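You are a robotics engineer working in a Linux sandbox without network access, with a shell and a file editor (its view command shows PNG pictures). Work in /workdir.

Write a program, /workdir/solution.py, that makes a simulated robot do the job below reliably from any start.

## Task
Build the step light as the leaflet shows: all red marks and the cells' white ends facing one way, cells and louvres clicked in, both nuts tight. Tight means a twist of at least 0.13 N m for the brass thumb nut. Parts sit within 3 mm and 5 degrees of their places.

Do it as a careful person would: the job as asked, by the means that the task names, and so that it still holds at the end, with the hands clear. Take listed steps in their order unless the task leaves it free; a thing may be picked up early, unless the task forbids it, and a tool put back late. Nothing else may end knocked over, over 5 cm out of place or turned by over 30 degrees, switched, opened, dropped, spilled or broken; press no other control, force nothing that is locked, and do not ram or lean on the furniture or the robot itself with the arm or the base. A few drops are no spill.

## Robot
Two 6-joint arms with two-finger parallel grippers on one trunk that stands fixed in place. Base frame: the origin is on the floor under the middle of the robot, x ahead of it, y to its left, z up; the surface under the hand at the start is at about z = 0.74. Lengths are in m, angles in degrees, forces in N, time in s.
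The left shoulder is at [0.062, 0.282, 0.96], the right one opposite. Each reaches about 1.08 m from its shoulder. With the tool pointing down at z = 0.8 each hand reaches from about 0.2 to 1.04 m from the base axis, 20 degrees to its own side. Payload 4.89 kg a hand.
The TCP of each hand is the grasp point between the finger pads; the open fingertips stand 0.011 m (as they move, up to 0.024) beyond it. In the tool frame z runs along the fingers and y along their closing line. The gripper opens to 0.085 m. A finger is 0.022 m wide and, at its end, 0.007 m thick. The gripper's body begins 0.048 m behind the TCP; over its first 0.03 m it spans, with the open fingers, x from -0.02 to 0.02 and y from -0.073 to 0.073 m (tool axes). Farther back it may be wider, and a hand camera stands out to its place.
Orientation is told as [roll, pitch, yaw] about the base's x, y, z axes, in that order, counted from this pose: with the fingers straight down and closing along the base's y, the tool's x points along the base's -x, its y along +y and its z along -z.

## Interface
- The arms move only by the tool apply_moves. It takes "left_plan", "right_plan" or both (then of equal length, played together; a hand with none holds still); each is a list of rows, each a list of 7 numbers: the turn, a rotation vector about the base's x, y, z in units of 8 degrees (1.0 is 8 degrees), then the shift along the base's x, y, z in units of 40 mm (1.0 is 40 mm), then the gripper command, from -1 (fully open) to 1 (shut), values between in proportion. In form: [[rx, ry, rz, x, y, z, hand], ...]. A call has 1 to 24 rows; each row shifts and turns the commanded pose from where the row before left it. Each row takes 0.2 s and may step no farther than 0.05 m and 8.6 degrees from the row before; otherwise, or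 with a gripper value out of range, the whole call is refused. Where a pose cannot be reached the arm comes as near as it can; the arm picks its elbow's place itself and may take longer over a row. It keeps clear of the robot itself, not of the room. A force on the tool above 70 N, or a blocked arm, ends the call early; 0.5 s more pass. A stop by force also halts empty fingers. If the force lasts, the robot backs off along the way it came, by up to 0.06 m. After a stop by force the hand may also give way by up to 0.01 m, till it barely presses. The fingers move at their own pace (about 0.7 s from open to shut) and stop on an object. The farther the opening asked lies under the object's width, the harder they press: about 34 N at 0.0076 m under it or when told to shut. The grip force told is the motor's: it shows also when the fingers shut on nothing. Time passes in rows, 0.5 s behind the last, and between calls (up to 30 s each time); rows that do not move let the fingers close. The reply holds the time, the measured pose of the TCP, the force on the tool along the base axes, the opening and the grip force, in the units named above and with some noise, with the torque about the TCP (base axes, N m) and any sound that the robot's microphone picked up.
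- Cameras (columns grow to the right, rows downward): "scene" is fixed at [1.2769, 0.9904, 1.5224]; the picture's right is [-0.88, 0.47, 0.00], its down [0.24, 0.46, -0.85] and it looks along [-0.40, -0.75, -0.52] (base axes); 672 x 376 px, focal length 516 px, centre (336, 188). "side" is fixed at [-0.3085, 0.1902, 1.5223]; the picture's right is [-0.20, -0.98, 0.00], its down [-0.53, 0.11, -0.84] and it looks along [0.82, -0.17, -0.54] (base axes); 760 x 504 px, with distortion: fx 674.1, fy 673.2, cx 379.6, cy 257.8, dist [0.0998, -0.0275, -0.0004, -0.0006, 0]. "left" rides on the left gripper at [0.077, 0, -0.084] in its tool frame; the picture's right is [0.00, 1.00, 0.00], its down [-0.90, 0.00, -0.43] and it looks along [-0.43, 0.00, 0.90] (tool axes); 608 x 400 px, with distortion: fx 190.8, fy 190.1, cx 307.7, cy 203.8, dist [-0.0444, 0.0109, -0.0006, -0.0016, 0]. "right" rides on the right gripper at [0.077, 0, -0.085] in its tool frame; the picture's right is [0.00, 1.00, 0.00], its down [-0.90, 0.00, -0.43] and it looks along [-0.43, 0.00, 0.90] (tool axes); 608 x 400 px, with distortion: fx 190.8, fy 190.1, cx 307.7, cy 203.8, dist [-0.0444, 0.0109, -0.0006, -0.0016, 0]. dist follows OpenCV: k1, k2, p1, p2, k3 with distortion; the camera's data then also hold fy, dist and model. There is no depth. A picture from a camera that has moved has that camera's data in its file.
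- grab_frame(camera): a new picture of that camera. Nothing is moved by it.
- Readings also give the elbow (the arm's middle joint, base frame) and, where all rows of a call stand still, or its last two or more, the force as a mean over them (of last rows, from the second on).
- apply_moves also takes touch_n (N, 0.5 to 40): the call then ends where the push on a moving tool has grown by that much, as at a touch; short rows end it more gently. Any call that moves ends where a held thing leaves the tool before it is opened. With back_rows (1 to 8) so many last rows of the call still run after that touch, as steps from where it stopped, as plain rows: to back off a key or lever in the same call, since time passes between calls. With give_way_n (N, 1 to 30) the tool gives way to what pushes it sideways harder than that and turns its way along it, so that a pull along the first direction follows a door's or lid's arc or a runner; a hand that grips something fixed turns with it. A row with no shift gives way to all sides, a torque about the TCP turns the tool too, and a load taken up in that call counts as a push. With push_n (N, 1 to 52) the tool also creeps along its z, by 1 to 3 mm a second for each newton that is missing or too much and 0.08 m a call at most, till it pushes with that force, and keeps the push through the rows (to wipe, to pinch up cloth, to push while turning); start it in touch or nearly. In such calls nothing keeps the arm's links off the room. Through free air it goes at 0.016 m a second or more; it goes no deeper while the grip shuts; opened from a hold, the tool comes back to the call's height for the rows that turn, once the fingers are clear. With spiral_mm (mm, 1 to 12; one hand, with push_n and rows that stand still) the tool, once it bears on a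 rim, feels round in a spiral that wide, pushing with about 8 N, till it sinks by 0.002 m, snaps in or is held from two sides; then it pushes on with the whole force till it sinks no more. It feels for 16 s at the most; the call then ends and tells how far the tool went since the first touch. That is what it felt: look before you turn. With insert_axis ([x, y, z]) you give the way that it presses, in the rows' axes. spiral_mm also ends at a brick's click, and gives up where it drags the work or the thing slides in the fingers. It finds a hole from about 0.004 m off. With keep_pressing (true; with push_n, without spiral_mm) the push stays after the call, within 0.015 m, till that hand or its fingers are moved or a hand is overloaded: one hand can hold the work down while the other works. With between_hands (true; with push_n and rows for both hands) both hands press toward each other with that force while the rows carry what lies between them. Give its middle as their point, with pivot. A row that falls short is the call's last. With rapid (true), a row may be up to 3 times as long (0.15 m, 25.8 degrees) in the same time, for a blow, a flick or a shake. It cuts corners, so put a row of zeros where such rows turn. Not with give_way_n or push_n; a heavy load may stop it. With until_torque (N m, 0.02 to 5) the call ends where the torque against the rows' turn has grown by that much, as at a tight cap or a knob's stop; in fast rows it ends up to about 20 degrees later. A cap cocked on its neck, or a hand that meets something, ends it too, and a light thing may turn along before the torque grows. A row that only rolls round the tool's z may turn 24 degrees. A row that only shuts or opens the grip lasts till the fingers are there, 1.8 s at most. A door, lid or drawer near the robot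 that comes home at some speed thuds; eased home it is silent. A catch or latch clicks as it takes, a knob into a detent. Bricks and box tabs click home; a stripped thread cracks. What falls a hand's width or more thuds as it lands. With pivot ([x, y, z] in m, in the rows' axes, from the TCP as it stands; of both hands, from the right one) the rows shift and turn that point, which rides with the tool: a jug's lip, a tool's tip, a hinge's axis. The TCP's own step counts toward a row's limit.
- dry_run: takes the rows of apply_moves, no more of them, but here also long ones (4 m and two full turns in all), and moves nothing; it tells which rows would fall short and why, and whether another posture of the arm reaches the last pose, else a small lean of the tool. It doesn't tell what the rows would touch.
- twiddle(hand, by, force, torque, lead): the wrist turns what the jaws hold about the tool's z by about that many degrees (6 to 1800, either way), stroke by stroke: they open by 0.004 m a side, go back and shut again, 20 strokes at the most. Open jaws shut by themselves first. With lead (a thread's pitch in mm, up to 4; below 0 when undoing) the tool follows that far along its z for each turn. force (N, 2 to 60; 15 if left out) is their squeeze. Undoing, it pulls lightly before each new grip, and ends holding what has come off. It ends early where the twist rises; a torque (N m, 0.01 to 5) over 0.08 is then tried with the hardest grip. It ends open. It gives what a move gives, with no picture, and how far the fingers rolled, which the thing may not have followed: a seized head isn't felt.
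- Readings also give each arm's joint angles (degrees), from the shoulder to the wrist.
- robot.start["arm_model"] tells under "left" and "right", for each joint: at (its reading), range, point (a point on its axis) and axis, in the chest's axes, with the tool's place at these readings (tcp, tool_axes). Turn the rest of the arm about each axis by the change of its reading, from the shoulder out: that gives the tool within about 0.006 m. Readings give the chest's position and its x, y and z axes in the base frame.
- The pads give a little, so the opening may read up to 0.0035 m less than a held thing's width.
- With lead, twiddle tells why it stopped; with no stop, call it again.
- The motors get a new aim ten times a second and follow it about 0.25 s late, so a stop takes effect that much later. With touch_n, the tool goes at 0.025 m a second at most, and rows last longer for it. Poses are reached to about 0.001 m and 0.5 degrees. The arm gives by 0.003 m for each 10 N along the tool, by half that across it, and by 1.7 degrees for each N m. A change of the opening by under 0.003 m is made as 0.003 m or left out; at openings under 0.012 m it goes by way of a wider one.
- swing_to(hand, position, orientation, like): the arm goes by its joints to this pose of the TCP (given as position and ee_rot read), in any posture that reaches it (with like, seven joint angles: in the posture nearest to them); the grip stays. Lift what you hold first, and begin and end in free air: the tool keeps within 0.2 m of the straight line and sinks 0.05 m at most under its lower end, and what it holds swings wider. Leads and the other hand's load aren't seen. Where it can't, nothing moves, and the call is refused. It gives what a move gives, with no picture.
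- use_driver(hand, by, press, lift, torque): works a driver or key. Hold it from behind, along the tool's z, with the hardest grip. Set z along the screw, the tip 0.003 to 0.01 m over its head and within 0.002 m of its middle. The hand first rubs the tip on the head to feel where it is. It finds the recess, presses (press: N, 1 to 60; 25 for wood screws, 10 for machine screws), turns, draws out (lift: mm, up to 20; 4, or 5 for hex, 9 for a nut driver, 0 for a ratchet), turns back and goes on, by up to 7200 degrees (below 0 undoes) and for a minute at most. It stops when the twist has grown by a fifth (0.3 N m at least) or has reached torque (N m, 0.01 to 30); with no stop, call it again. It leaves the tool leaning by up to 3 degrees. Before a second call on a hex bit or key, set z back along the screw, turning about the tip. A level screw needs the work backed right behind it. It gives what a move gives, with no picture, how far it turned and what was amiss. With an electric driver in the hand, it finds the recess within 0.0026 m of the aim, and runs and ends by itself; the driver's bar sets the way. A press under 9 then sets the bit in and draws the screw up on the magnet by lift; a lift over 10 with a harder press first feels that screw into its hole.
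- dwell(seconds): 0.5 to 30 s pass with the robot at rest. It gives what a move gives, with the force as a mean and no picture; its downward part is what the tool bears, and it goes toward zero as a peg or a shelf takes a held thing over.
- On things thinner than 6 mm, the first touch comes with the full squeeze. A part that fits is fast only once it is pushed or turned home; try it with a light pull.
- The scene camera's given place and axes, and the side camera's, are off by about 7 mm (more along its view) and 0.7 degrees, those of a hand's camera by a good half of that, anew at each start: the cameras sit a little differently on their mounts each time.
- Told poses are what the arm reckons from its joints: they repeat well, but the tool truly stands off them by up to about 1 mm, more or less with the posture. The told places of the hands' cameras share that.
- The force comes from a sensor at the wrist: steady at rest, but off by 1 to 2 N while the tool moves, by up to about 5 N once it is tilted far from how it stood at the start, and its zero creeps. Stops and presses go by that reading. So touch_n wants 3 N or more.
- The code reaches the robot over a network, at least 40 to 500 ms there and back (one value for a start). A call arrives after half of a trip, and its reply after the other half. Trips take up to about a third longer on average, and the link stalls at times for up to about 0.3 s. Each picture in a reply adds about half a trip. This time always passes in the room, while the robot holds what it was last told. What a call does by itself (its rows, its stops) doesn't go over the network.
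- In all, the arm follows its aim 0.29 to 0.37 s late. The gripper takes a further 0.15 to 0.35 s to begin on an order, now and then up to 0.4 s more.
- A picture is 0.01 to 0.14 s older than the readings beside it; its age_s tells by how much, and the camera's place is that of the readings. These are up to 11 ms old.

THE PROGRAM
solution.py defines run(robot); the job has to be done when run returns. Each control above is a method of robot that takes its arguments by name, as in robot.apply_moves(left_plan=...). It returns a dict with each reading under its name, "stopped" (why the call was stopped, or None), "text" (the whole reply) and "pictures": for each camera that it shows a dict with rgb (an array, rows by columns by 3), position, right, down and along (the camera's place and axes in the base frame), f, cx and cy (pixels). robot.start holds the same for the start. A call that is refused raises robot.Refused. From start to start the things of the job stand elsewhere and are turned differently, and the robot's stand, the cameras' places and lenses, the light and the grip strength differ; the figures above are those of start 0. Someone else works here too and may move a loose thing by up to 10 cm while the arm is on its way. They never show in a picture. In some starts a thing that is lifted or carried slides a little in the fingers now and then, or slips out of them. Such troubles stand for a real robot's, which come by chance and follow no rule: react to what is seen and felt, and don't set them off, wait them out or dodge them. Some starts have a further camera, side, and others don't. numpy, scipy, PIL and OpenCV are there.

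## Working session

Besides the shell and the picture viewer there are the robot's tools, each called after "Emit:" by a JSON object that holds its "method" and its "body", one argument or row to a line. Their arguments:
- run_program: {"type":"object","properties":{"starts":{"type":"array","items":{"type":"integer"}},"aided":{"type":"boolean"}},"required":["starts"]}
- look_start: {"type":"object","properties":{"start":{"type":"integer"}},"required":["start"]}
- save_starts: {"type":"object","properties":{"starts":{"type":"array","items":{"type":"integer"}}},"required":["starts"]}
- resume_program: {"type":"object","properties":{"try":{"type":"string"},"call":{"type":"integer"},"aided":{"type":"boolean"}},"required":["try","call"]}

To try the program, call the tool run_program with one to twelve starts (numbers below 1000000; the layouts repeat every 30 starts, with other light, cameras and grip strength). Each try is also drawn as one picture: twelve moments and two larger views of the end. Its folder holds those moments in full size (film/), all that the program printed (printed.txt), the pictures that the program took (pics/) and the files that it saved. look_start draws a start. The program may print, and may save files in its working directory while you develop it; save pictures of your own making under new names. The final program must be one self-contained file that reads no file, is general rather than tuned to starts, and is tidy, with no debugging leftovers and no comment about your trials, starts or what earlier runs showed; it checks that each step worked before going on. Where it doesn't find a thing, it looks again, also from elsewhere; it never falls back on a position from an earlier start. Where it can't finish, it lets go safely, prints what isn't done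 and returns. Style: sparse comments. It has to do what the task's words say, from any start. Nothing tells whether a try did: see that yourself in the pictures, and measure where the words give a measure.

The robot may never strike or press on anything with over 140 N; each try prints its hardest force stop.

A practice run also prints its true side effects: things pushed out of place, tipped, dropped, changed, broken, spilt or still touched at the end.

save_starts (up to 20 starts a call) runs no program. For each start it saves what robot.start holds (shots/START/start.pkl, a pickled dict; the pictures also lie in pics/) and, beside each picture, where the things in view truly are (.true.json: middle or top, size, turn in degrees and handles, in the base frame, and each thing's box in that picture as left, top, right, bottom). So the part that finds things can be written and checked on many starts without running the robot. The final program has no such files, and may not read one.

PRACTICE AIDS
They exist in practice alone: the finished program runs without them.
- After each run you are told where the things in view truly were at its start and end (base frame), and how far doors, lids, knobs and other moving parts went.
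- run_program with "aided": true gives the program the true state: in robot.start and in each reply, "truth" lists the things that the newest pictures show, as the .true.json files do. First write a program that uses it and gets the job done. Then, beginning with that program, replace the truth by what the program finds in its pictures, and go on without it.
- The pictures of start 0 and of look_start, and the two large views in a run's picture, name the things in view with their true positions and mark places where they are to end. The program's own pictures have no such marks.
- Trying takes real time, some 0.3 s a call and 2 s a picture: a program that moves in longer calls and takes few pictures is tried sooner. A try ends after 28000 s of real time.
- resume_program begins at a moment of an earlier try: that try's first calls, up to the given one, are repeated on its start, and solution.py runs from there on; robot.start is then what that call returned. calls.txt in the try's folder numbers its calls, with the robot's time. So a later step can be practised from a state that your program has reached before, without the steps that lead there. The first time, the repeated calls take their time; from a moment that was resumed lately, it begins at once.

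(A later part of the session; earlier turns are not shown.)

```bash
cd /workdir && cat src/80_job.py
```

```text
class Builder:
    def __init__(self, robot):
        self.robot = robot
        self.hands = [Hand(robot, "left"), Hand(robot, "right")]
        self.table = Table()
        self.nudges = nudges()

    # Moving about

    def travel(self, hand, goal):
        for other in self.hands:
            if other is not hand:
                self.park(other)
        self.go(hand, goal)

    def park(self, hand):
        if apart(hand.aim, hand.home) > 20:
            self.go(hand, hand.home)

    def go(self, hand, goal):
        """Rises, then goes to above the goal by a way that is clear; after a stop, by another."""
        start, goal = hand.raised(hand.aim), hand.raised(goal)
        relief = self.table.relief(margin=0)
        first, last = [shifted(T, *120 * hand.inward(T) + [0, 0, 30]) for T in (start, goal)]
        upright = levelled(start, start[2, 3] + 60)
        vias = [[], [upright], [first], [last], [first, last], [first, pose(520, 150 * hand.side, 950), last]]
        for via in vias[hand.balks % len(vias):] + vias:
            stops = [start, *via, goal]
            path = [hand.raised(T) for A, B in zip(stops, stops[1:]) for T in hand.line(A, B)]
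            if all(hand.reaches(T) and relief.clear(np.vstack([hand.body(T, hand.opening), apply(T, hand.load_points())]))
                   for T in path):
                rise = hand.line(hand.aim, start, 25) if start[2, 3] > hand.aim[2, 3] + 2 else []
                return hand.glide(rise + path)
        raise Trouble(f"no clear way for the {hand.name} hand")

    def views(self, hand, poses):
        """Pictures from those of the poses that can be reached."""
        shots, relief = [], self.table.relief(margin=8)
        for T in poses:
            T = hand.drawn_in(hand.raised(T))
            if T is not None and relief.clear(np.vstack([hand.body(T, hand.opening), apply(T, hand.load_points())])):
                self.travel(hand, T)
                shots.append(hand.look())
        return shots

    def nearest_hand(self, T):
        return min(self.hands, key=lambda hand: np.linalg.norm(hand.shoulder - T[:3, 3]))

    def viewpoints(self, hand, T, yaw, height, offsets, ahead=0):
        """Upright poses side by side over a place; if that is too far, the hand looks sideways from nearer by."""
        V = pose(*T[:2, 3], TABLE + height, yaw)
        if hand.drawn_in(V, 35) is not None:
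            return [V @ pose(ahead, y) for y in offsets]
        heading = hand.posture(V)[2]
        V = pose(*T[:2, 3], TABLE + height + 20, heading + (90 if wrap(yaw - heading) > 0 else -90))
        return [V @ pose(ahead + x) for x in offsets]

    # Finding things

    def look_round(self, offset=0):
        shots = []
        for hand in self.hands[::-1]:
            hand.asked = WIDE_OPEN
            y = hand.side * (230 + offset)
            shots += self.views(hand, [pose(520, y, 1060), pose(740, y, 1060), pose(850, y, 1060, pitch=-15)])
        return shots

    def discover(self, kind, count):
        """Finds the things of a kind in the overview, looking again from elsewhere if some are missing."""
        table = self.table
        for offset in (-130, 130, None):
            if kind is LEAFLET:
                found = search(LEAFLET, table.overview, (800, 0), 750, TABLE)
            else:
                found = table.sightings(kind, table.overview, TABLE + kind.lies_at)
            relief = table.relief(margin=5)
            found = [T for score, T in found if score > 0.68 and relief.clear(T[None, :3, 3])][:count]
            if len(found) == count:
                return [table.add(kind, T) for T in found]
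            if offset:
                table.overview += self.look_round(offset)
        raise Trouble(f"not every {kind.name} was found")

    def survey(self):
        table = self.table
        table.overview = self.look_round()
        self.discover(LEAFLET, 1)
        table.housing, = self.discover(HOUSING, 1)
        cover, = self.discover(COVER, 1)
        for hand in self.hands:
            self.tune(hand, [table.housing, cover])
        table.things.remove(cover)
        for shot in table.overview:
            shot.plan_view = None
        for kind in (COVER, CELL, BOARD, REFLECTOR, LENS, LOUVRE, NUT):
            self.discover(kind, sum(slot.kind is kind for slot in SLOTS))
        for rest, kinds in ((CELL_REST, [CELL]), (PLATE_REST, [BOARD, REFLECTOR, LENS])):
            poses = [thing.pose for thing in table.things if thing.kind in kinds]
            table.add(rest, pose(*np.mean(poses, axis=0)[:2, 3], TABLE, yaw_of(poses[0])))

    def tune(self, hand, things):
        """Calibrates a hand's camera on the housing or, failing that, on the cover."""
        for thing in things:
            G = min((thing.pose, thing.pose @ pose(yaw=180)), key=lambda T: abs(hand.posture(T)[1]))
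            shots = self.views(hand, [G @ V for V in CALIBRATION_VIEWS])
            found = search(thing.kind, shots[:2], G[:2, 3], 130, TABLE, least=0.5) if len(shots) > 3 else []
            if found:
                calibrate(hand, thing, found[0][1], shots, self.table.beside(thing))
            if hand.calibrated:
                return

    def inspect(self, hand, thing, yaw):
        """Measures a loose part from close above; one that may not lie flat, from two sides."""
        kind, T = thing.kind, thing.pose
        height = 95 + kind.size[2] / 2 + max(0, T[2, 3] - TABLE - 10)
        shots = self.views(hand, self.viewpoints(hand, T, yaw, height, (-40, 40) if thing.shaken else (0,)))
        found = self.table.measure(thing, shots) if shots else None
        if found is None:
            thing.lost = True
            raise Trouble(f"the {kind.name} is not where it was")
        if thing.shaken and kind.part.back:
            thing.kind = side_shown(kind.part, shots, found)
        thing.pose, thing.shaken = found, False
        change = untwist(inv(T) @ thing.pose)
        if thing.kind is not kind or np.linalg.norm(change[:3]) > 12 or np.linalg.norm(change[3:]) > 12:
            raise Trouble(f"the {kind.name} lies otherwise than expected")
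        return shots

    def find_again(self, thing):
        """Looks for a part round where it was last, then wherever the whole table shows something like it."""
        table, part = self.table, thing.kind.part
        covered = thing is table.housing and table.top().kind is COVER
        kinds, seat = ([COVER], table.top().pose) if covered else (part.aspects, np.eye(4))
        known = [(other.pose, other.kind) for other in table.all_of(part) if other is not thing and not other.lost]
        known += [(table.goal(slot), part) for slot in table.filled if slot.kind is part]
        new = lambda U: all(apart(U, K) > 11 or abs(U[2, 3] - K[2, 3]) > 11 for K, _ in known)

        def masked(shots):
            for shot in shots:
                shot.masked += known
            return shots

        def places():
            yield thing.pose, 0
            shots = masked(self.look_round())
            found = [f for kind in kinds for f in table.sightings(kind, shots, TABLE + 5) if new(f[1])]
            for _, U in sorted(found, key=lambda f: -f[0])[:4]:
                yield U, 60
            yield thing.pose, -70

        for T, turn in places():
            hand = self.nearest_hand(T)
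            hand.asked = WIDE_OPEN
            shots = masked(self.views(hand, self.viewpoints(hand, T, hand.posture(T)[2] + turn, 170, (-55, 55), 30)))
            if len(shots) < 2:
                continue
            if thing is table.housing:
                found = [(score, part, U @ inv(seat)) for score, U in search(kinds[0], shots, T[:2, 3], 170, TABLE + seat[2, 3], clutter=0.5)]
            else:
                fits = [(kind, fit_askew(kind, U, shots, ())) for kind in kinds for _, U in search_askew(kind, shots, T[:2, 3], 170)]
                found = [(likeness(kind, shots, fit.pose, 0.5) * fit.support, kind, fit.pose) for kind, fit in fits if new(fit.pose)]
            score, kind, U = max(found, key=lambda f: f[0], default=(0, None, None))
            if score > 0.25:
                thing.kind, thing.pose = kind, kind.turned_like(U, thing.pose)
                thing.lost, thing.strayed, thing.shaken = False, True, thing is not table.housing
                return self.check_neighbours(thing, shots)
        raise Trouble(f"the {part.name} cannot be found")

    def find_lost(self, part):
        for thing in self.table.all_of(part):
            if thing.lost:
                self.find_again(thing)

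    def check_neighbours(self, thing, shots):
        """Measures the long parts again that a fallen one may have knocked."""
        for other in self.table.things:
            if other.kind.long and other.kind.grips and other not in (thing, self.table.housing) and apart(other.pose, thing.pose) < 150:
                still = Fit(other.kind, other.pose, shots, ON_TABLE, self.table.beside(other))
                if still.support < 0.7:
                    other.shaken = True
                    found = self.table.measure(other, shots)
                    other.pose = other.pose if found is None else found

    # Taking and putting down

    def pick(self, thing, way):
        hand, kind, grip = way.hand, thing.kind, way.grip
        hand.asked, hand.grip = way.opening, grip
        thing.pose = way.pose
        shots = self.inspect(hand, thing, yaw_of(way.pose @ way.hold))
        over = pose(z=kind.size[2] - grip.tips + 8) @ way.hold
        self.travel(hand, thing.pose @ over)
        blocked_early = hand.feel(thing.pose @ over, 6, 5)
        shots.append(hand.look())
        fit = Fit(kind, thing.pose, shots[-1:], ON_TABLE, self.table.beside(thing), sweep=(2, 2, 0, 0, 0, 2))
        if blocked_early or fit.support < 0.35 or apart(fit.pose, thing.pose) > 5:
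            thing.lost = True
            raise Trouble(f"the {kind.name} is no longer under the hand")
        thing.pose = Fit(kind, fit.pose, shots, ON_TABLE, self.table.beside(thing)).pose
        G = thing.pose @ way.hold
        hand.aim = hand.at.copy()
        hand.feel(G, 6, 4, first=hand.line(hand.aim, thing.pose @ over, 4, 2))
        early = hand.at[2, 3] - G[2, 3]
        if 1 < early < grip.leeway:
            hand.aim = hand.at.copy()
            hand.follow([shifted(hand.aim, z=fingertip(grip.width) - fingertip(way.opening) - 1)])
        if early < grip.leeway:
            hand.set_fingers(grip.width - 9)
        if not hand.holding():
            hand.set_fingers(way.opening)
            thing.lost = True
            thing.misses.append(G)
            raise Trouble(f"the fingers did not get the {kind.name}")
        hand.take(thing, thing.pose)

    def release(self, hand):
        thing, hand.load = hand.load, None
        thing.pose, thing.in_hand = hand.at @ thing.in_hand, None
        hand.set_fingers(hand.grip.width + 10)
        hand.glide(hand.line(hand.aim, hand.raised(hand.aim), 20))

    def set_down(self, hand, T):
        thing = hand.load
        G = T @ inv(thing.in_hand)
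        self.travel(hand, G)
        if not hand.feel(shifted(G, z=8), 5, 5):
            hand.feel(shifted(G, z=-3), 5, 2)
        hand.ease()
        self.release(hand)
        thing.pose = levelled(thing.pose, T[2, 3])

    def way_on(self, slot, thing, T, reliefs):
        """The best way to take a part that lies at T into the slot or, if it has fallen over, to right it."""
        kind = thing.kind
        ways = [way for hand in self.hands if hand.calibrated for way in ways_to_take(hand, thing, T, kind.grips[0], reliefs[0])]
        if kind is slot.kind:
            return best_way(ways, self.table.goal(slot), reliefs[1])
        if kind.long:
            return min(ways, key=lambda way: way.cost, default=None)
        if T[2, 3] > TABLE + 1.5:
            return None
        return best_way([way for way in ways if way.pose[:3, 0] @ T[:3, 0] > 0], T @ kind.tipped, reliefs[0])

    def tip(self, hand):
        """Sets the load down on an edge, so that it falls on to its next side."""
        thing, T = hand.load, hand.load.pose
        self.set_down(hand, T @ thing.kind.tipped)
        thing.pose, thing.lost, thing.misses = T, True, []

    def turn_over(self, giver):
        """Passes the load to the other hand, which takes it from behind and lays it down."""
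        thing, taker = giver.load, next(hand for hand in self.hands if hand is not giver)
        G, H, P = meeting(giver, taker, self.table.relief())
        self.travel(giver, G)
        taker.grip = thing.kind.part.grips[0]
        taker.asked = taker.grip.width + 20
        self.go(taker, H @ pose(z=70))
        if not taker.feel(H, 6, 5):
            taker.set_fingers(taker.grip.width - 9)
        passed = taker.holding()
        leaver = giver if passed else taker
        if passed:
            thing.kind, thing.strayed, giver.load = thing.kind.part, True, None
            taker.take(thing, P)
        leaver.set_fingers(leaver.grip.width + 20)
        leaver.glide(leaver.line(leaver.aim, leaver.aim @ pose(z=70), 15))
        self.put_back(taker if passed else giver)
        thing.lost, thing.misses = True, []

    def ways_to_move(self, thing, T, relief):
        ways = []
        for hand, grip in itertools.product(self.hands, thing.kind.grips):
            ways += sorted(ways_to_take(hand, thing, T, grip, relief, loosely=True), key=lambda way: way.cost)[:4]
        return [way for way in ways if way.cost < min(other.cost for other in ways) + 12]

    def relay(self, thing, will_do):
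        """Moves a part to the nearest free place that will do; returns whether there is one."""
        relief = self.table.relief(thing)
        ways = self.ways_to_move(thing, thing.pose, relief)
        for T in self.table.free_places(thing) if ways else []:
            way = best_way(ways, shifted(T, z=12), relief)
            if way and will_do(T):
                self.pick(thing, way)
                self.set_down(way.hand, T)
                return True
        return False

    def plan_slide(self, thing, will_do):
        """The shortest slide to well within where it will do, as the hand, its pose, the shift and the part's end."""
        T, size, relief, plans = thing.pose, thing.kind.size, self.table.relief(thing), []
        hands = sorted(self.hands, key=lambda hand: hand is not self.nearest_hand(T))
        for stops in self.table.slides(thing):
            first = next((k for k, (_, U) in enumerate(stops) if will_do(U)), None)
            if first is not None:
                plans.append((np.linalg.norm(stops[first][0]), *stops[first:first + 3][-1]))
        for (_, shift, U), hand in itertools.product(sorted(plans, key=lambda plan: plan[0]), hands):
            start = apply(T, [0, np.copysign(max(0, size[1] / 2 - 11), shift @ T[:3, 1]), size[2]])
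            G = pressing_pose(hand, start, start + shift, relief)
            if G is not None:
                return hand, G, shift, U
        return None

    def slide(self, thing, will_do):
        """Draws a part with the fingertips to where it will do; returns whether there is such a place."""
        plan = self.plan_slide(thing, will_do)
        if plan:
            hand = plan[0]
            hand.asked = WIDE_OPEN
            self.inspect(hand, thing, hand.posture(thing.pose)[2] + 1)
            plan = self.plan_slide(thing, will_do)
        if not plan:
            return False
        hand, G, shift, end = plan
        hand.asked, slope = 0, np.sin(np.radians(tilt_of(thing.pose)))
        self.travel(hand, G)
        if not hand.feel(shifted(G, z=6 + 14 * slope), 5, 5) and hand.feel(shifted(G, z=-5), 4, 1.5):
            pressed = shifted(hand.at, z=-2)
            hand.follow([pressed, pressed] + hand.line(pressed, shifted(pressed, *shift), 7), **({"push_n": 6} if slope > 0.05 else {}))
            hand.aim, thing.pose, thing.shaken = hand.at.copy(), end, slope > 0.05
        self.go(hand, hand.aim)
        hand.asked = WIDE_OPEN
        self.inspect(hand, thing, yaw_of(hand.aim))
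        return True

    def fetch(self, slot):
        """Takes a part for the slot, having brought it within reach and righted it if need be; returns the hand."""
        table = self.table
        for _ in range(7):
            self.find_lost(slot.kind)
            reliefs = {thing: (table.relief(thing), table.relief(table.housing, thing)) for thing in table.all_of(slot.kind)}
            options = [(self.way_on(slot, thing, thing.pose, reliefs[thing]), thing) for thing in reliefs]
            way, thing = min(options, key=lambda option: option[0].cost if option[0] else np.inf)
            if way:
                self.pick(thing, way)
                if thing.kind is slot.kind:
                    return way.hand
                (self.turn_over if thing.kind.long else self.tip)(way.hand)
                continue
            handy = lambda T: self.way_on(slot, thing, T, reliefs[thing])
            movable = lambda T: self.ways_to_move(thing, T, reliefs[thing][0])
            means = (self.slide, self.relay) if thing.on_rails() else (self.relay, self.slide)
            if not (any(move(thing, handy) for move in means) or self.slide(thing, movable)):
                thing.lost, thing.misses = True, []
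                break
        raise Trouble(f"the {slot.kind.name} cannot be brought within reach")

    def make_workable(self):
        """Moves the housing if one of its slots is beyond the arms."""
        table = self.table
        relief = table.relief(*[thing for thing in table.things if thing.kind is not LEAFLET])
        by_plates = self.nearest_hand(table.all_of(PLATE_REST)[0].pose)

        def workable(B, spare):
            return all(any(hand.calibrated and fits(hand, B @ slot.pose @ hold, slot.kind.grips[0].width, relief, spare)
                           for hand in ([by_plates] if slot.kind.lies_at > 8 else self.hands) for _, hold in holds(slot.kind.grips[0], 0))
                       for slot in SLOTS[len(table.filled):][::-1])

        if not workable(table.housing.pose, 14) and not self.relay(table.housing, lambda B: workable(B, 40)):
            raise Trouble("the housing cannot be brought within reach")

    # Building

    def sight(self, hand, slot):
        """Measures the assembly from both sides, and how the load sits in the fingers."""
        table, thing = self.table, hand.load
        G = slot.pose @ inv(thing.in_hand)
        lean, yaw = lean_and_yaw(G)
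        facing = np.sign(G[0, 0])
        G = twist(np.r_[G[0, 3] if G[0, 3] * facing > 80 else 0, 0, G[2, 3], lean.clip(-8, 8)]) @ pose(yaw=yaw)
        aside = 82 if slot.kind.long else 60
        shots = []
        for back, y in ((0, aside), (30, aside + 25)):
            poses = [table.housing.pose @ shifted(G, -facing * back, s * y, 5) for s in (-1, 1)]
            shots += self.views(hand, sorted(poses, key=lambda T: apart(T, hand.aim)))
            if shots:
                self.check_load(hand, shots[-2:])
            doubt = table.register(shots)
            if doubt < 0.3:
                return
        if doubt > 0.8:
            table.housing.lost = True
            raise Trouble("the housing is not where it was")

    def check_load(self, hand, shots):
        thing = hand.load
        kind = thing.kind
        if not hand.holding():
            raise Trouble(f"the {kind.name} has left the fingers")
        spread = (3, 0.5, 1, 0.3, 1.5, 0.4) if kind.long else (2, 0.4, 0.05, 0.05, 0.05, 0.4)
        found = [(Fit(kind, shot.tool @ thing.in_hand, [shot], spread, sweep=(3, 0, 0, 0, 0, 0)), shot) for shot in shots]
        fit, shot = found[-1] if found[-1][0].support > 0.8 * found[0][0].support else found[0]
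        slip = untwist(inv(shot.tool @ thing.in_hand) @ fit.pose)
        if fit.support < 0.4 or (not kind.long and np.linalg.norm(slip[:3]) > 1.6):
            raise Trouble(f"the {kind.name} has slid in the fingers")
        thing.in_hand = inv(shot.tool) @ fit.pose

    def lower(self, hand, G, slot):
        """Lowers the load into its slot, with the hand at G when it is seated; returns whether it went in."""
        upright = tilt_of(G) < 1.5
        gap = lambda: hand.at[2, 3] - G[2, 3]
        mark = lambda: G if upright else shifted(G, z=gap())
        down = lambda T, height: shifted(T, *(T[:3, 2] if upright else np.array([0, 0, 1])) * (height - gap()))
        self.travel(hand, G)
        hand.trim(mark())
        clicks = hand.clicks
        if not hand.feel(down(hand.at, slot.mouth + 3), 8, 5):
            hand.aim = hand.at.copy()
            lined_up = hand.at @ pose(*np.round((inv(hand.at) @ mark())[:2, 3]))
            hand.feel(down(lined_up, -4), 8, 2, first=[lined_up])
        if slot.kind in (LOUVRE, NUT) and slot.inside < gap() < slot.mouth + 1:
            hand.feel_round(8)
        if not -2 < gap() < slot.inside:
            return False
        for force in (20, 32) if slot.clicks else ():
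            if hand.clicks == clicks or gap() > 1.5:
                hand.ease()
                hand.feel(down(hand.at, -0.3 * force), force, 3)
        home = not slot.clicks or gap() < 2.5
        hand.ease()
        if slot.clicks and not (home and hand.clicks > clicks):
            raise Trouble(f"the {slot.kind.name} did not click in")
        return True

    def tighten(self, hand, G):
        """Runs the nut down and tightens it."""
        height, turns = hand.at[2, 3] - G[2, 3], 0.0
        nut, hand.load = hand.load, None
        nut.pose, nut.in_hand = G @ nut.in_hand, None
        for _ in range(6):
            text = hand.twiddle(by=720, force=15, torque=NUT_TORQUE, lead=1.0)["text"]
            turns += float(re.search(r"fingers rolled: (-?[\d.]+)", text).group(1)) / 360
            if "rose to the torque" in text:
                break
            hand.glide(hand.line(hand.aim, shifted(G, z=max(0, height - turns))))
        hand.glide(hand.line(hand.aim, hand.raised(hand.aim), 20))
        return "rose to the torque" in text and turns > 3

    def put_in(self, slot):
        """Fetches a part and puts it into the slot; returns the hand and the part."""
        hand = self.fetch(slot)
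        thing = hand.load
        for _ in range(5):
            self.sight(hand, slot)
            G = self.table.goal(slot) @ next(self.nudges) @ inv(thing.in_hand)
            if self.lower(hand, G, slot):
                break
            hand.ease()
        else:
            raise Trouble(f"the {slot.kind.name} does not go in")
        if slot.kind is not NUT:
            self.release(hand)
        elif not self.tighten(hand, G):
            thing.lost = True
            raise Trouble("the nut does not tighten")
        return hand, thing

    def fill(self, slot):
        table = self.table
        self.find_lost(slot.kind)
        hand, thing = self.nearest_hand(table.housing.pose), table.all_of(slot.kind)[0]
        in_place = any(abs(untwist(inv(table.goal(slot)) @ T)).max() < 4 for T in slot.kind.turns(thing.pose))
        if not (slot.kind.long and in_place and thing.shaken and not thing.doubted):
            hand, thing = self.put_in(slot)
        above = min((table.housing.pose, table.housing.pose @ pose(yaw=180)), key=lambda T: abs(wrap(yaw_of(T) - yaw_of(hand.aim))))
        shots = self.views(hand, [above]) if slot.kind.long else []
        shots = shots or [hand.look()]
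        thing.doubted = not table.seated(slot, shots)
        if thing.doubted:
            thing.lost = table.housing.lost = True
            raise Trouble(f"the {slot.kind.name} is not seen in its place")
        table.things.remove(thing)
        table.filled.append(slot)
        if slot.kind.long:
            table.note_play(shots)

    def empty_hands(self):
        """Puts back what a hand still holds, or notes that it has fallen."""
        for hand in self.hands:
            thing = hand.load
            if thing:
                hand.set_fingers(hand.asked)
                if hand.holding():
                    self.put_back(hand)
                else:
                    thing.pose = levelled(hand.at @ thing.in_hand, TABLE)
                    hand.load, thing.in_hand, thing.lost = None, None, True
            if hand.raised(hand.aim)[2, 3] > hand.aim[2, 3] + 2:
                hand.glide(hand.line(hand.aim, hand.raised(hand.aim), 20))

    def put_back(self, hand):
        """Sets the load down where it lay or, if it had strayed there, on the bare table."""
        thing, relief = hand.load, self.table.relief()
        T = thing.pose
        if thing.strayed:
            places = self.table.free_places(thing)
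            T = next((U for U in places if fits(hand, shifted(U, z=12) @ inv(thing.in_hand), hand.grip.width + 10, relief)), T)
        self.set_down(hand, T)

    def persist(self, step, *arguments):
        """Tries a step several times, tidying up in between."""
        for attempt in range(14):
            try:
                self.empty_hands()
                if self.table.housing.lost:
                    self.find_again(self.table.housing)
                    self.make_workable()
                return step(*arguments)
            except (Trouble, self.robot.Refused) as trouble:
                print(f"{trouble}; trying again" if attempt < 13 else trouble)
        raise Trouble("giving up")

    def build(self):
        self.survey()
        self.persist(self.make_workable)
        for slot in SLOTS:
            self.nudges = nudges()
            self.persist(self.fill, slot)

    def finish(self):
        self.empty_hands()
        for hand in self.hands:
            self.park(hand)


def run(robot):
    builder = Builder(robot)
    for stage in (builder.build, builder.finish):
        try:
            stage()
        except (Trouble, robot.Refused) as trouble:
            print(trouble)
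    missing = [slot.kind.name for slot in SLOTS if slot not in builder.table.filled]
    print("Not done: " + ", ".join(missing) if missing else "The step light is built.")
```

```bash
cd /workdir && cat src/10_base.py src/20_arm.py
```

```text
"""Builds the step light: cells, board, reflector, lens, cover, louvres and nuts.

Lengths are in mm and angles in degrees; poses are 4 x 4 matrices in the base frame.
A hand's frame has its origin at the TCP, z up along the fingers and the camera towards -x.
A part's frame has its origin in the middle of its underside and x towards its red mark.
"""
import copy
import functools
import itertools
import re

import cv2
import numpy as np
from scipy.spatial.transform import Rotation

TABLE = 740.0
HEADROOM = 72.0
WIDE_OPEN = 85.3
NUT_TORQUE = 0.18
FLIP = np.diag([-1.0, 1.0, -1.0])


class Trouble(Exception):
    """A step did not work."""


def pose(x=0.0, y=0.0, z=0.0, yaw=0.0, pitch=0.0, roll=0.0):
    T = np.eye(4)
    T[:3, :3] = Rotation.from_euler("xyz", [roll, pitch, yaw], degrees=True).as_matrix()
    T[:3, 3] = x, y, z
    return T


def twist(v):
    """The pose of a shift v[:3] and a rotation vector v[3:]."""
    T = np.tile(np.eye(4), v.shape[:-1] + (1, 1))
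    T[..., :3, :3] = Rotation.from_rotvec(v[..., 3:], degrees=True).as_matrix()
    T[..., :3, 3] = v[..., :3]
    return T


def untwist(T):
    return np.r_[T[:3, 3], Rotation.from_matrix(T[:3, :3]).as_rotvec(degrees=True)]


def frame(axes, origin):
    u, _, v = np.linalg.svd(np.array(axes, float).T)
    T = np.eye(4)
    T[:3, :3], T[:3, 3] = u @ v, origin
    return T


def inv(T):
    return np.linalg.inv(T)


def apply(T, points):
    return np.asarray(points, float) @ T[:3, :3].T + T[:3, 3]


def shifted(T, x=0.0, y=0.0, z=0.0):
    T = T.copy()
    T[:3, 3] += x, y, z
    return T


def wrap(angle):
    return (angle + 180.0) % 360.0 - 180.0


def lean_and_yaw(T):
    """Splits an orientation into a level rotation vector and the yaw that precedes it."""
    axis = np.cross([0.0, 0.0, 1.0], T[:3, 2])
    size = np.linalg.norm(axis)
    lean = axis / max(size, 1e-12) * np.degrees(np.arctan2(size, T[2, 2]))
    R = Rotation.from_rotvec(-lean, degrees=True).as_matrix() @ T[:3, :3]
    return lean, np.degrees(np.arctan2(R[1, 0], R[0, 0]))


def yaw_of(T):
    return lean_and_yaw(T)[1]


def tilt_of(T):
    return np.linalg.norm(lean_and_yaw(T)[0])


def levelled(T, z):
    return pose(*T[:2, 3], z, yaw_of(T))


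def apart(A, B):
    return np.linalg.norm(A[:2, 3] - B[:2, 3])


def box(x0, x1, y0, y1, z0, z1):
    return np.array([sorted((x0, x1)), sorted((y0, y1)), sorted((z0, z1))], float).T


def fingertip(opening):
    """How far the fingertips stand beyond the TCP."""
    return np.interp(opening, [0, 17, 34, 51, 60, 68, 77, 85.3], [24, 24.3, 23.1, 20.8, 18.9, 16.7, 13.9, 10.8])


def gripper_boxes(opening):
    tip, half = -fingertip(opening), opening / 2
    boxes = [box(-22, 22, -73, 73, 48, 78)]
    for s in (-1, 1):
        boxes += [box(-11, 11, s * half, s * (half + 7.5), tip, tip + 14),
                  box(-11, 11, s * half, s * (half + 14), tip + 14, tip + 38),
                  box(-20, 20, s * min(half, 12 + half / 2), s * (half + 28), tip + 38, 50)]
    return boxes


def circle(radius, z, count=8):
    angles = np.arange(count) * 2 * np.pi / count
    return np.c_[radius * np.cos(angles), radius * np.sin(angles), np.full(count, z)]


BOWL = np.vstack([circle(65, -15), circle(35, -55)])


def corners(b):
    return np.array(list(itertools.product(*b.T)))


def marks(b, spacing):
    return [np.linspace(low, high, 1 + int(np.ceil((high - low) / spacing))) for low, high in b.T]


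def lattice(b, spacing):
    return np.array(list(itertools.product(*marks(b, spacing))))


def diced(b, spacing):
    xs, ys, _ = marks(b, spacing)
    return [box(*x, *y, *b[:, 2]) for x in zip(xs, xs[1:]) for y in zip(ys, ys[1:])]


@functools.lru_cache(maxsize=None)
def hull(opening):
    """Points that fill the gripper, its camera and the wrist."""
    behind = [box(-98, -20, -20, 20, 66, 110), box(-42, 42, -42, 42, 78, 200)]
    return np.vstack([lattice(b, 12) for b in gripper_boxes(opening)] + [lattice(b, 20) for b in behind])


class Hand:
    """One arm: its reach, its moves and its camera."""

    SHOULDER_Z, UPPER_ARM, FOREARM, OFFSET, WRIST, TOOL = 960.0, 425.0, 392.0, 134.0, 100.0, 242.0
    STRETCH, ROLL_LIMIT = 812.0, 171.0

    def __init__(self, robot, name):
        self.robot, self.name = robot, name
        self.side = 1 if name == "left" else -1
        start = robot.start
        model = start["arm_model"][name]
        chest = frame(start["chest axes"], 1000 * np.array(start["chest position"]))
        self.shoulder = np.r_[apply(chest, 1000 * np.array(model["point"][0]))[:2], self.SHOULDER_Z]
        self.home = pose(340, 470 * self.side, 1100)
        self.clicks = self.balks = 0
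        self.note(start)
        self.aim = chest @ frame(FLIP @ model["tool_axes"], np.zeros(3))
        self.aim[:3, 3] = self.at[:3, 3]
        self.mount = inv(self.aim) @ camera_pose(start["pictures"][name])
        self.lens_fix = np.eye(4)
        self.calibrated = False
        self.asked = WIDE_OPEN
        self.load = self.grip = None

    def note(self, reply):
        roll, pitch, yaw = reply[self.name + "_ee_rot"]
        self.at = pose(*1000 * np.array(reply[self.name + "_position"]), yaw, pitch, roll)
        self.opening = 1000 * reply[self.name + "_gripper_width"]
        self.clicks += bool(re.search("heard:.*(snap|click)", reply["text"]))
        return reply

    def inward(self, T):
        """The level direction from a pose to the shoulder."""
        way = (self.shoulder - T[:3, 3]) * [1, 1, 0]
        return way / np.linalg.norm(way)

    def wrist_joints(self, T):
        """The arm's heading, the way from the wrist's first joint to its second, and the forearm's end."""
        wrist = T[:3, 3] + self.TOOL * T[:3, 2] - self.shoulder
        radius = max(np.hypot(*wrist[:2]), self.OFFSET)
        heading = np.arctan2(wrist[1], wrist[0]) + self.side * np.arcsin(self.OFFSET / radius)
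        normal = np.array([-np.sin(heading), np.cos(heading), 0.0])
        outward = np.cross(normal, T[:3, 2])
        outward /= np.linalg.norm(outward)
        first = wrist - self.WRIST * outward
        return heading, outward, first - normal * (first @ normal)

    def posture(self, T):
        """For a pose: how far the arm is stretched, the wrist's roll, and the arm's heading."""
        heading, outward, end = self.wrist_joints(T)
        roll = np.arctan2(-outward @ T[:3, 1], outward @ T[:3, 0])
        return np.linalg.norm(end), np.degrees(roll), np.degrees(heading)

    def reaches(self, T, spare=0.0):
        stretch, roll, _ = self.posture(T)
        return 170 < stretch < self.STRETCH - spare and abs(roll) < self.ROLL_LIMIT - spare and (T[2, 2] > 0.8 or not self.cramped(T))

    def cramped(self, T):
        """Whether a steep lean brings the hand against the forearm, or the wrist down to the table."""
        heading, _, end = self.wrist_joints(T)
        fold = self.side * (np.sin(heading) * T[0, 2] - np.cos(heading) * T[1, 2])
        return fold > 0.72 or self.SHOULDER_Z + end[2] < TABLE + 105

    def body(self, T, opening):
        """Points of the hand and round the wrist and forearm, for a pose within reach."""
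        heading, outward, end = self.wrist_joints(T)
        stretch = np.linalg.norm(end)
        bend = np.arccos(min(1, (self.UPPER_ARM ** 2 + stretch ** 2 - self.FOREARM ** 2) / (2 * self.UPPER_ARM * stretch)))
        rise = np.arcsin(end[2] / stretch) + bend
        elbow = self.UPPER_ARM * np.array([np.cos(rise) * np.cos(heading), np.cos(rise) * np.sin(heading), np.sin(rise)])
        wrist = T[:3, 3] + self.TOOL * T[:3, 2]
        middles = np.vstack([wrist, wrist - self.WRIST * outward, self.shoulder + np.linspace(end, elbow, 5)])
        return np.vstack([apply(T, hull(round(opening))), (middles[:, None] + BOWL).reshape(-1, 3)])

    def line(self, start, goal, step=36.0, turn=7.5):
        """Poses along a straight line; the yaw goes the way that the wrist allows."""
        ends = []
        for T in (start, goal):
            lean, yaw = lean_and_yaw(T)
            _, roll, heading = self.posture(T)
            ends.append(np.r_[T[:3, 3], lean @ pose(yaw=yaw)[:3, :3], heading + roll + wrap(yaw - heading - roll)])
        change = ends[1] - ends[0]
        angle = np.hypot(np.linalg.norm(change[3:6]), change[6])
        rows = int(np.ceil(max(np.linalg.norm(change[:3]) / step, angle / turn, 1e-6)))
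        pace = np.ones(1) if rows == 1 else np.r_[0.5, np.ones(rows - 1), 0.5]
        between = ends[0] + np.outer(np.cumsum(pace) / pace.sum(), change)
        return [pose(*v[:3], yaw=v[6]) @ twist(np.r_[0, 0, 0, v[3:6]]) for v in between]

    def follow(self, poses, **options):
        """Plays the poses as rows; returns why it was stopped, if it was."""
        grip = float(np.clip(1 - 2 * self.asked / WIDE_OPEN, -1, 1))
        for first in range(0, len(poses), 24):
            chain = [self.aim] + poses[first:first + 24]
            rows = []
            for A, B in zip(chain, chain[1:]):
                turn = Rotation.from_matrix(B[:3, :3] @ A[:3, :3].T).as_rotvec(degrees=True)
                rows.append([*map(float, turn / 8), *map(float, (B[:3, 3] - A[:3, 3]) / 40), grip])
            reply = self.note(self.robot.apply_moves(**{self.name + "_plan": rows}, **options))
            self.aim = chain[-1]
            if reply["stopped"] or "out of reach" in reply["text"]:
                self.aim = self.at.copy()
                if self.load and "left the tool" in reply["text"]:
                    raise Trouble(f"the {self.load.kind.name} has slipped out of the fingers")
                return reply["stopped"] or "out of reach"
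        return None

    def glide(self, poses):
        """Moves through free air and comes to rest."""
        stop = self.follow(poses + poses[-1:] * 2)
        self.aim = self.at.copy()
        self.balks = self.balks + 1 if stop else 0
        if stop:
            raise Trouble(f"the {self.name} hand was stopped: {stop}")

    def feel(self, goal, force, step, first=()):
        """Moves towards the goal until it pushes with the force; returns whether it came to that."""
        start = first[-1] if first else self.aim
        return bool(self.follow([*first, *self.line(start, goal, step, 2.0)], touch_n=force))

    def feel_round(self, force):
        """Searches for the hole on a small spiral, then pushes with the force."""
        self.aim = self.at.copy()
        self.follow([self.aim] * 2, push_n=force, spiral_mm=2.5)
        self.aim = self.at.copy()

    def ease(self):
        """Takes the push off."""
        self.follow([self.at.copy()] * 2)

    def set_fingers(self, opening):
        self.asked = opening
        self.follow([self.aim] * 2)

    def holding(self):
        return -5 < self.opening - self.grip.width < 2.5

    def take(self, thing, T):
        """Notes that the fingers have shut on a thing that lay at T; they centre it and square it."""
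        seen = inv(self.at) @ T
        lean, yaw = lean_and_yaw(seen)
        thing.in_hand = pose(seen[0, 3], 0, seen[2, 3], pitch=lean[1]) @ pose(yaw=90 * round(yaw / 90))
        self.load = thing

    def raised(self, T):
        """The pose, lifted until hand and load pass over the parts on the table."""
        low = apply(T, np.vstack([hull(round(min(self.opening, self.asked))), self.load_points()]))[:, 2].min()
        return shifted(T, z=max(0, TABLE + HEADROOM - low))

    def load_points(self):
        return apply(self.load.in_hand, lattice(self.load.kind.boxes[0], 25)) if self.load else np.zeros((0, 3))

    def drawn_in(self, T, limit=220):
        """The pose, drawn towards the shoulder until it is within reach."""
        for by in range(0, limit, 5):
            U = shifted(T, *by * self.inward(T))
            if self.reaches(U, 3):
                return U
        return None

    def trim(self, goal):
        """Lines the hand's axis up with the goal. Steps come in whole mm, so the rest is made on a slant."""
        rise = 14
        for _ in range(3):
            miss = untwist(inv(self.at) @ goal)
            if np.hypot(*miss[:2]) < 0.25 and abs(miss[3:]).max() < 0.33:
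                return
            turned = self.at @ twist(np.r_[0, 0, 0, np.round(2 * miss[3:]) / 2])
            x, y = (inv(turned) @ goal)[:2, 3]
            lean = twist(np.r_[0, 0, 0, np.round(2 * np.degrees([y - round(y), round(x) - x]) / rise) / 2, 0])
            above = turned @ pose(round(x), round(y), rise)
            below = above @ lean @ pose(z=-rise)
            self.aim = self.at.copy()
            self.glide(self.line(self.aim, turned) + [above, above @ lean, below, below @ inv(lean)])

    def twiddle(self, **options):
        reply = self.note(self.robot.twiddle(hand=self.name, **options))
        self.aim, self.asked = self.at.copy(), self.opening
        return reply

    def look(self):
        return Shot(self.robot.grab_frame(camera=self.name)["pictures"][self.name], self)
```

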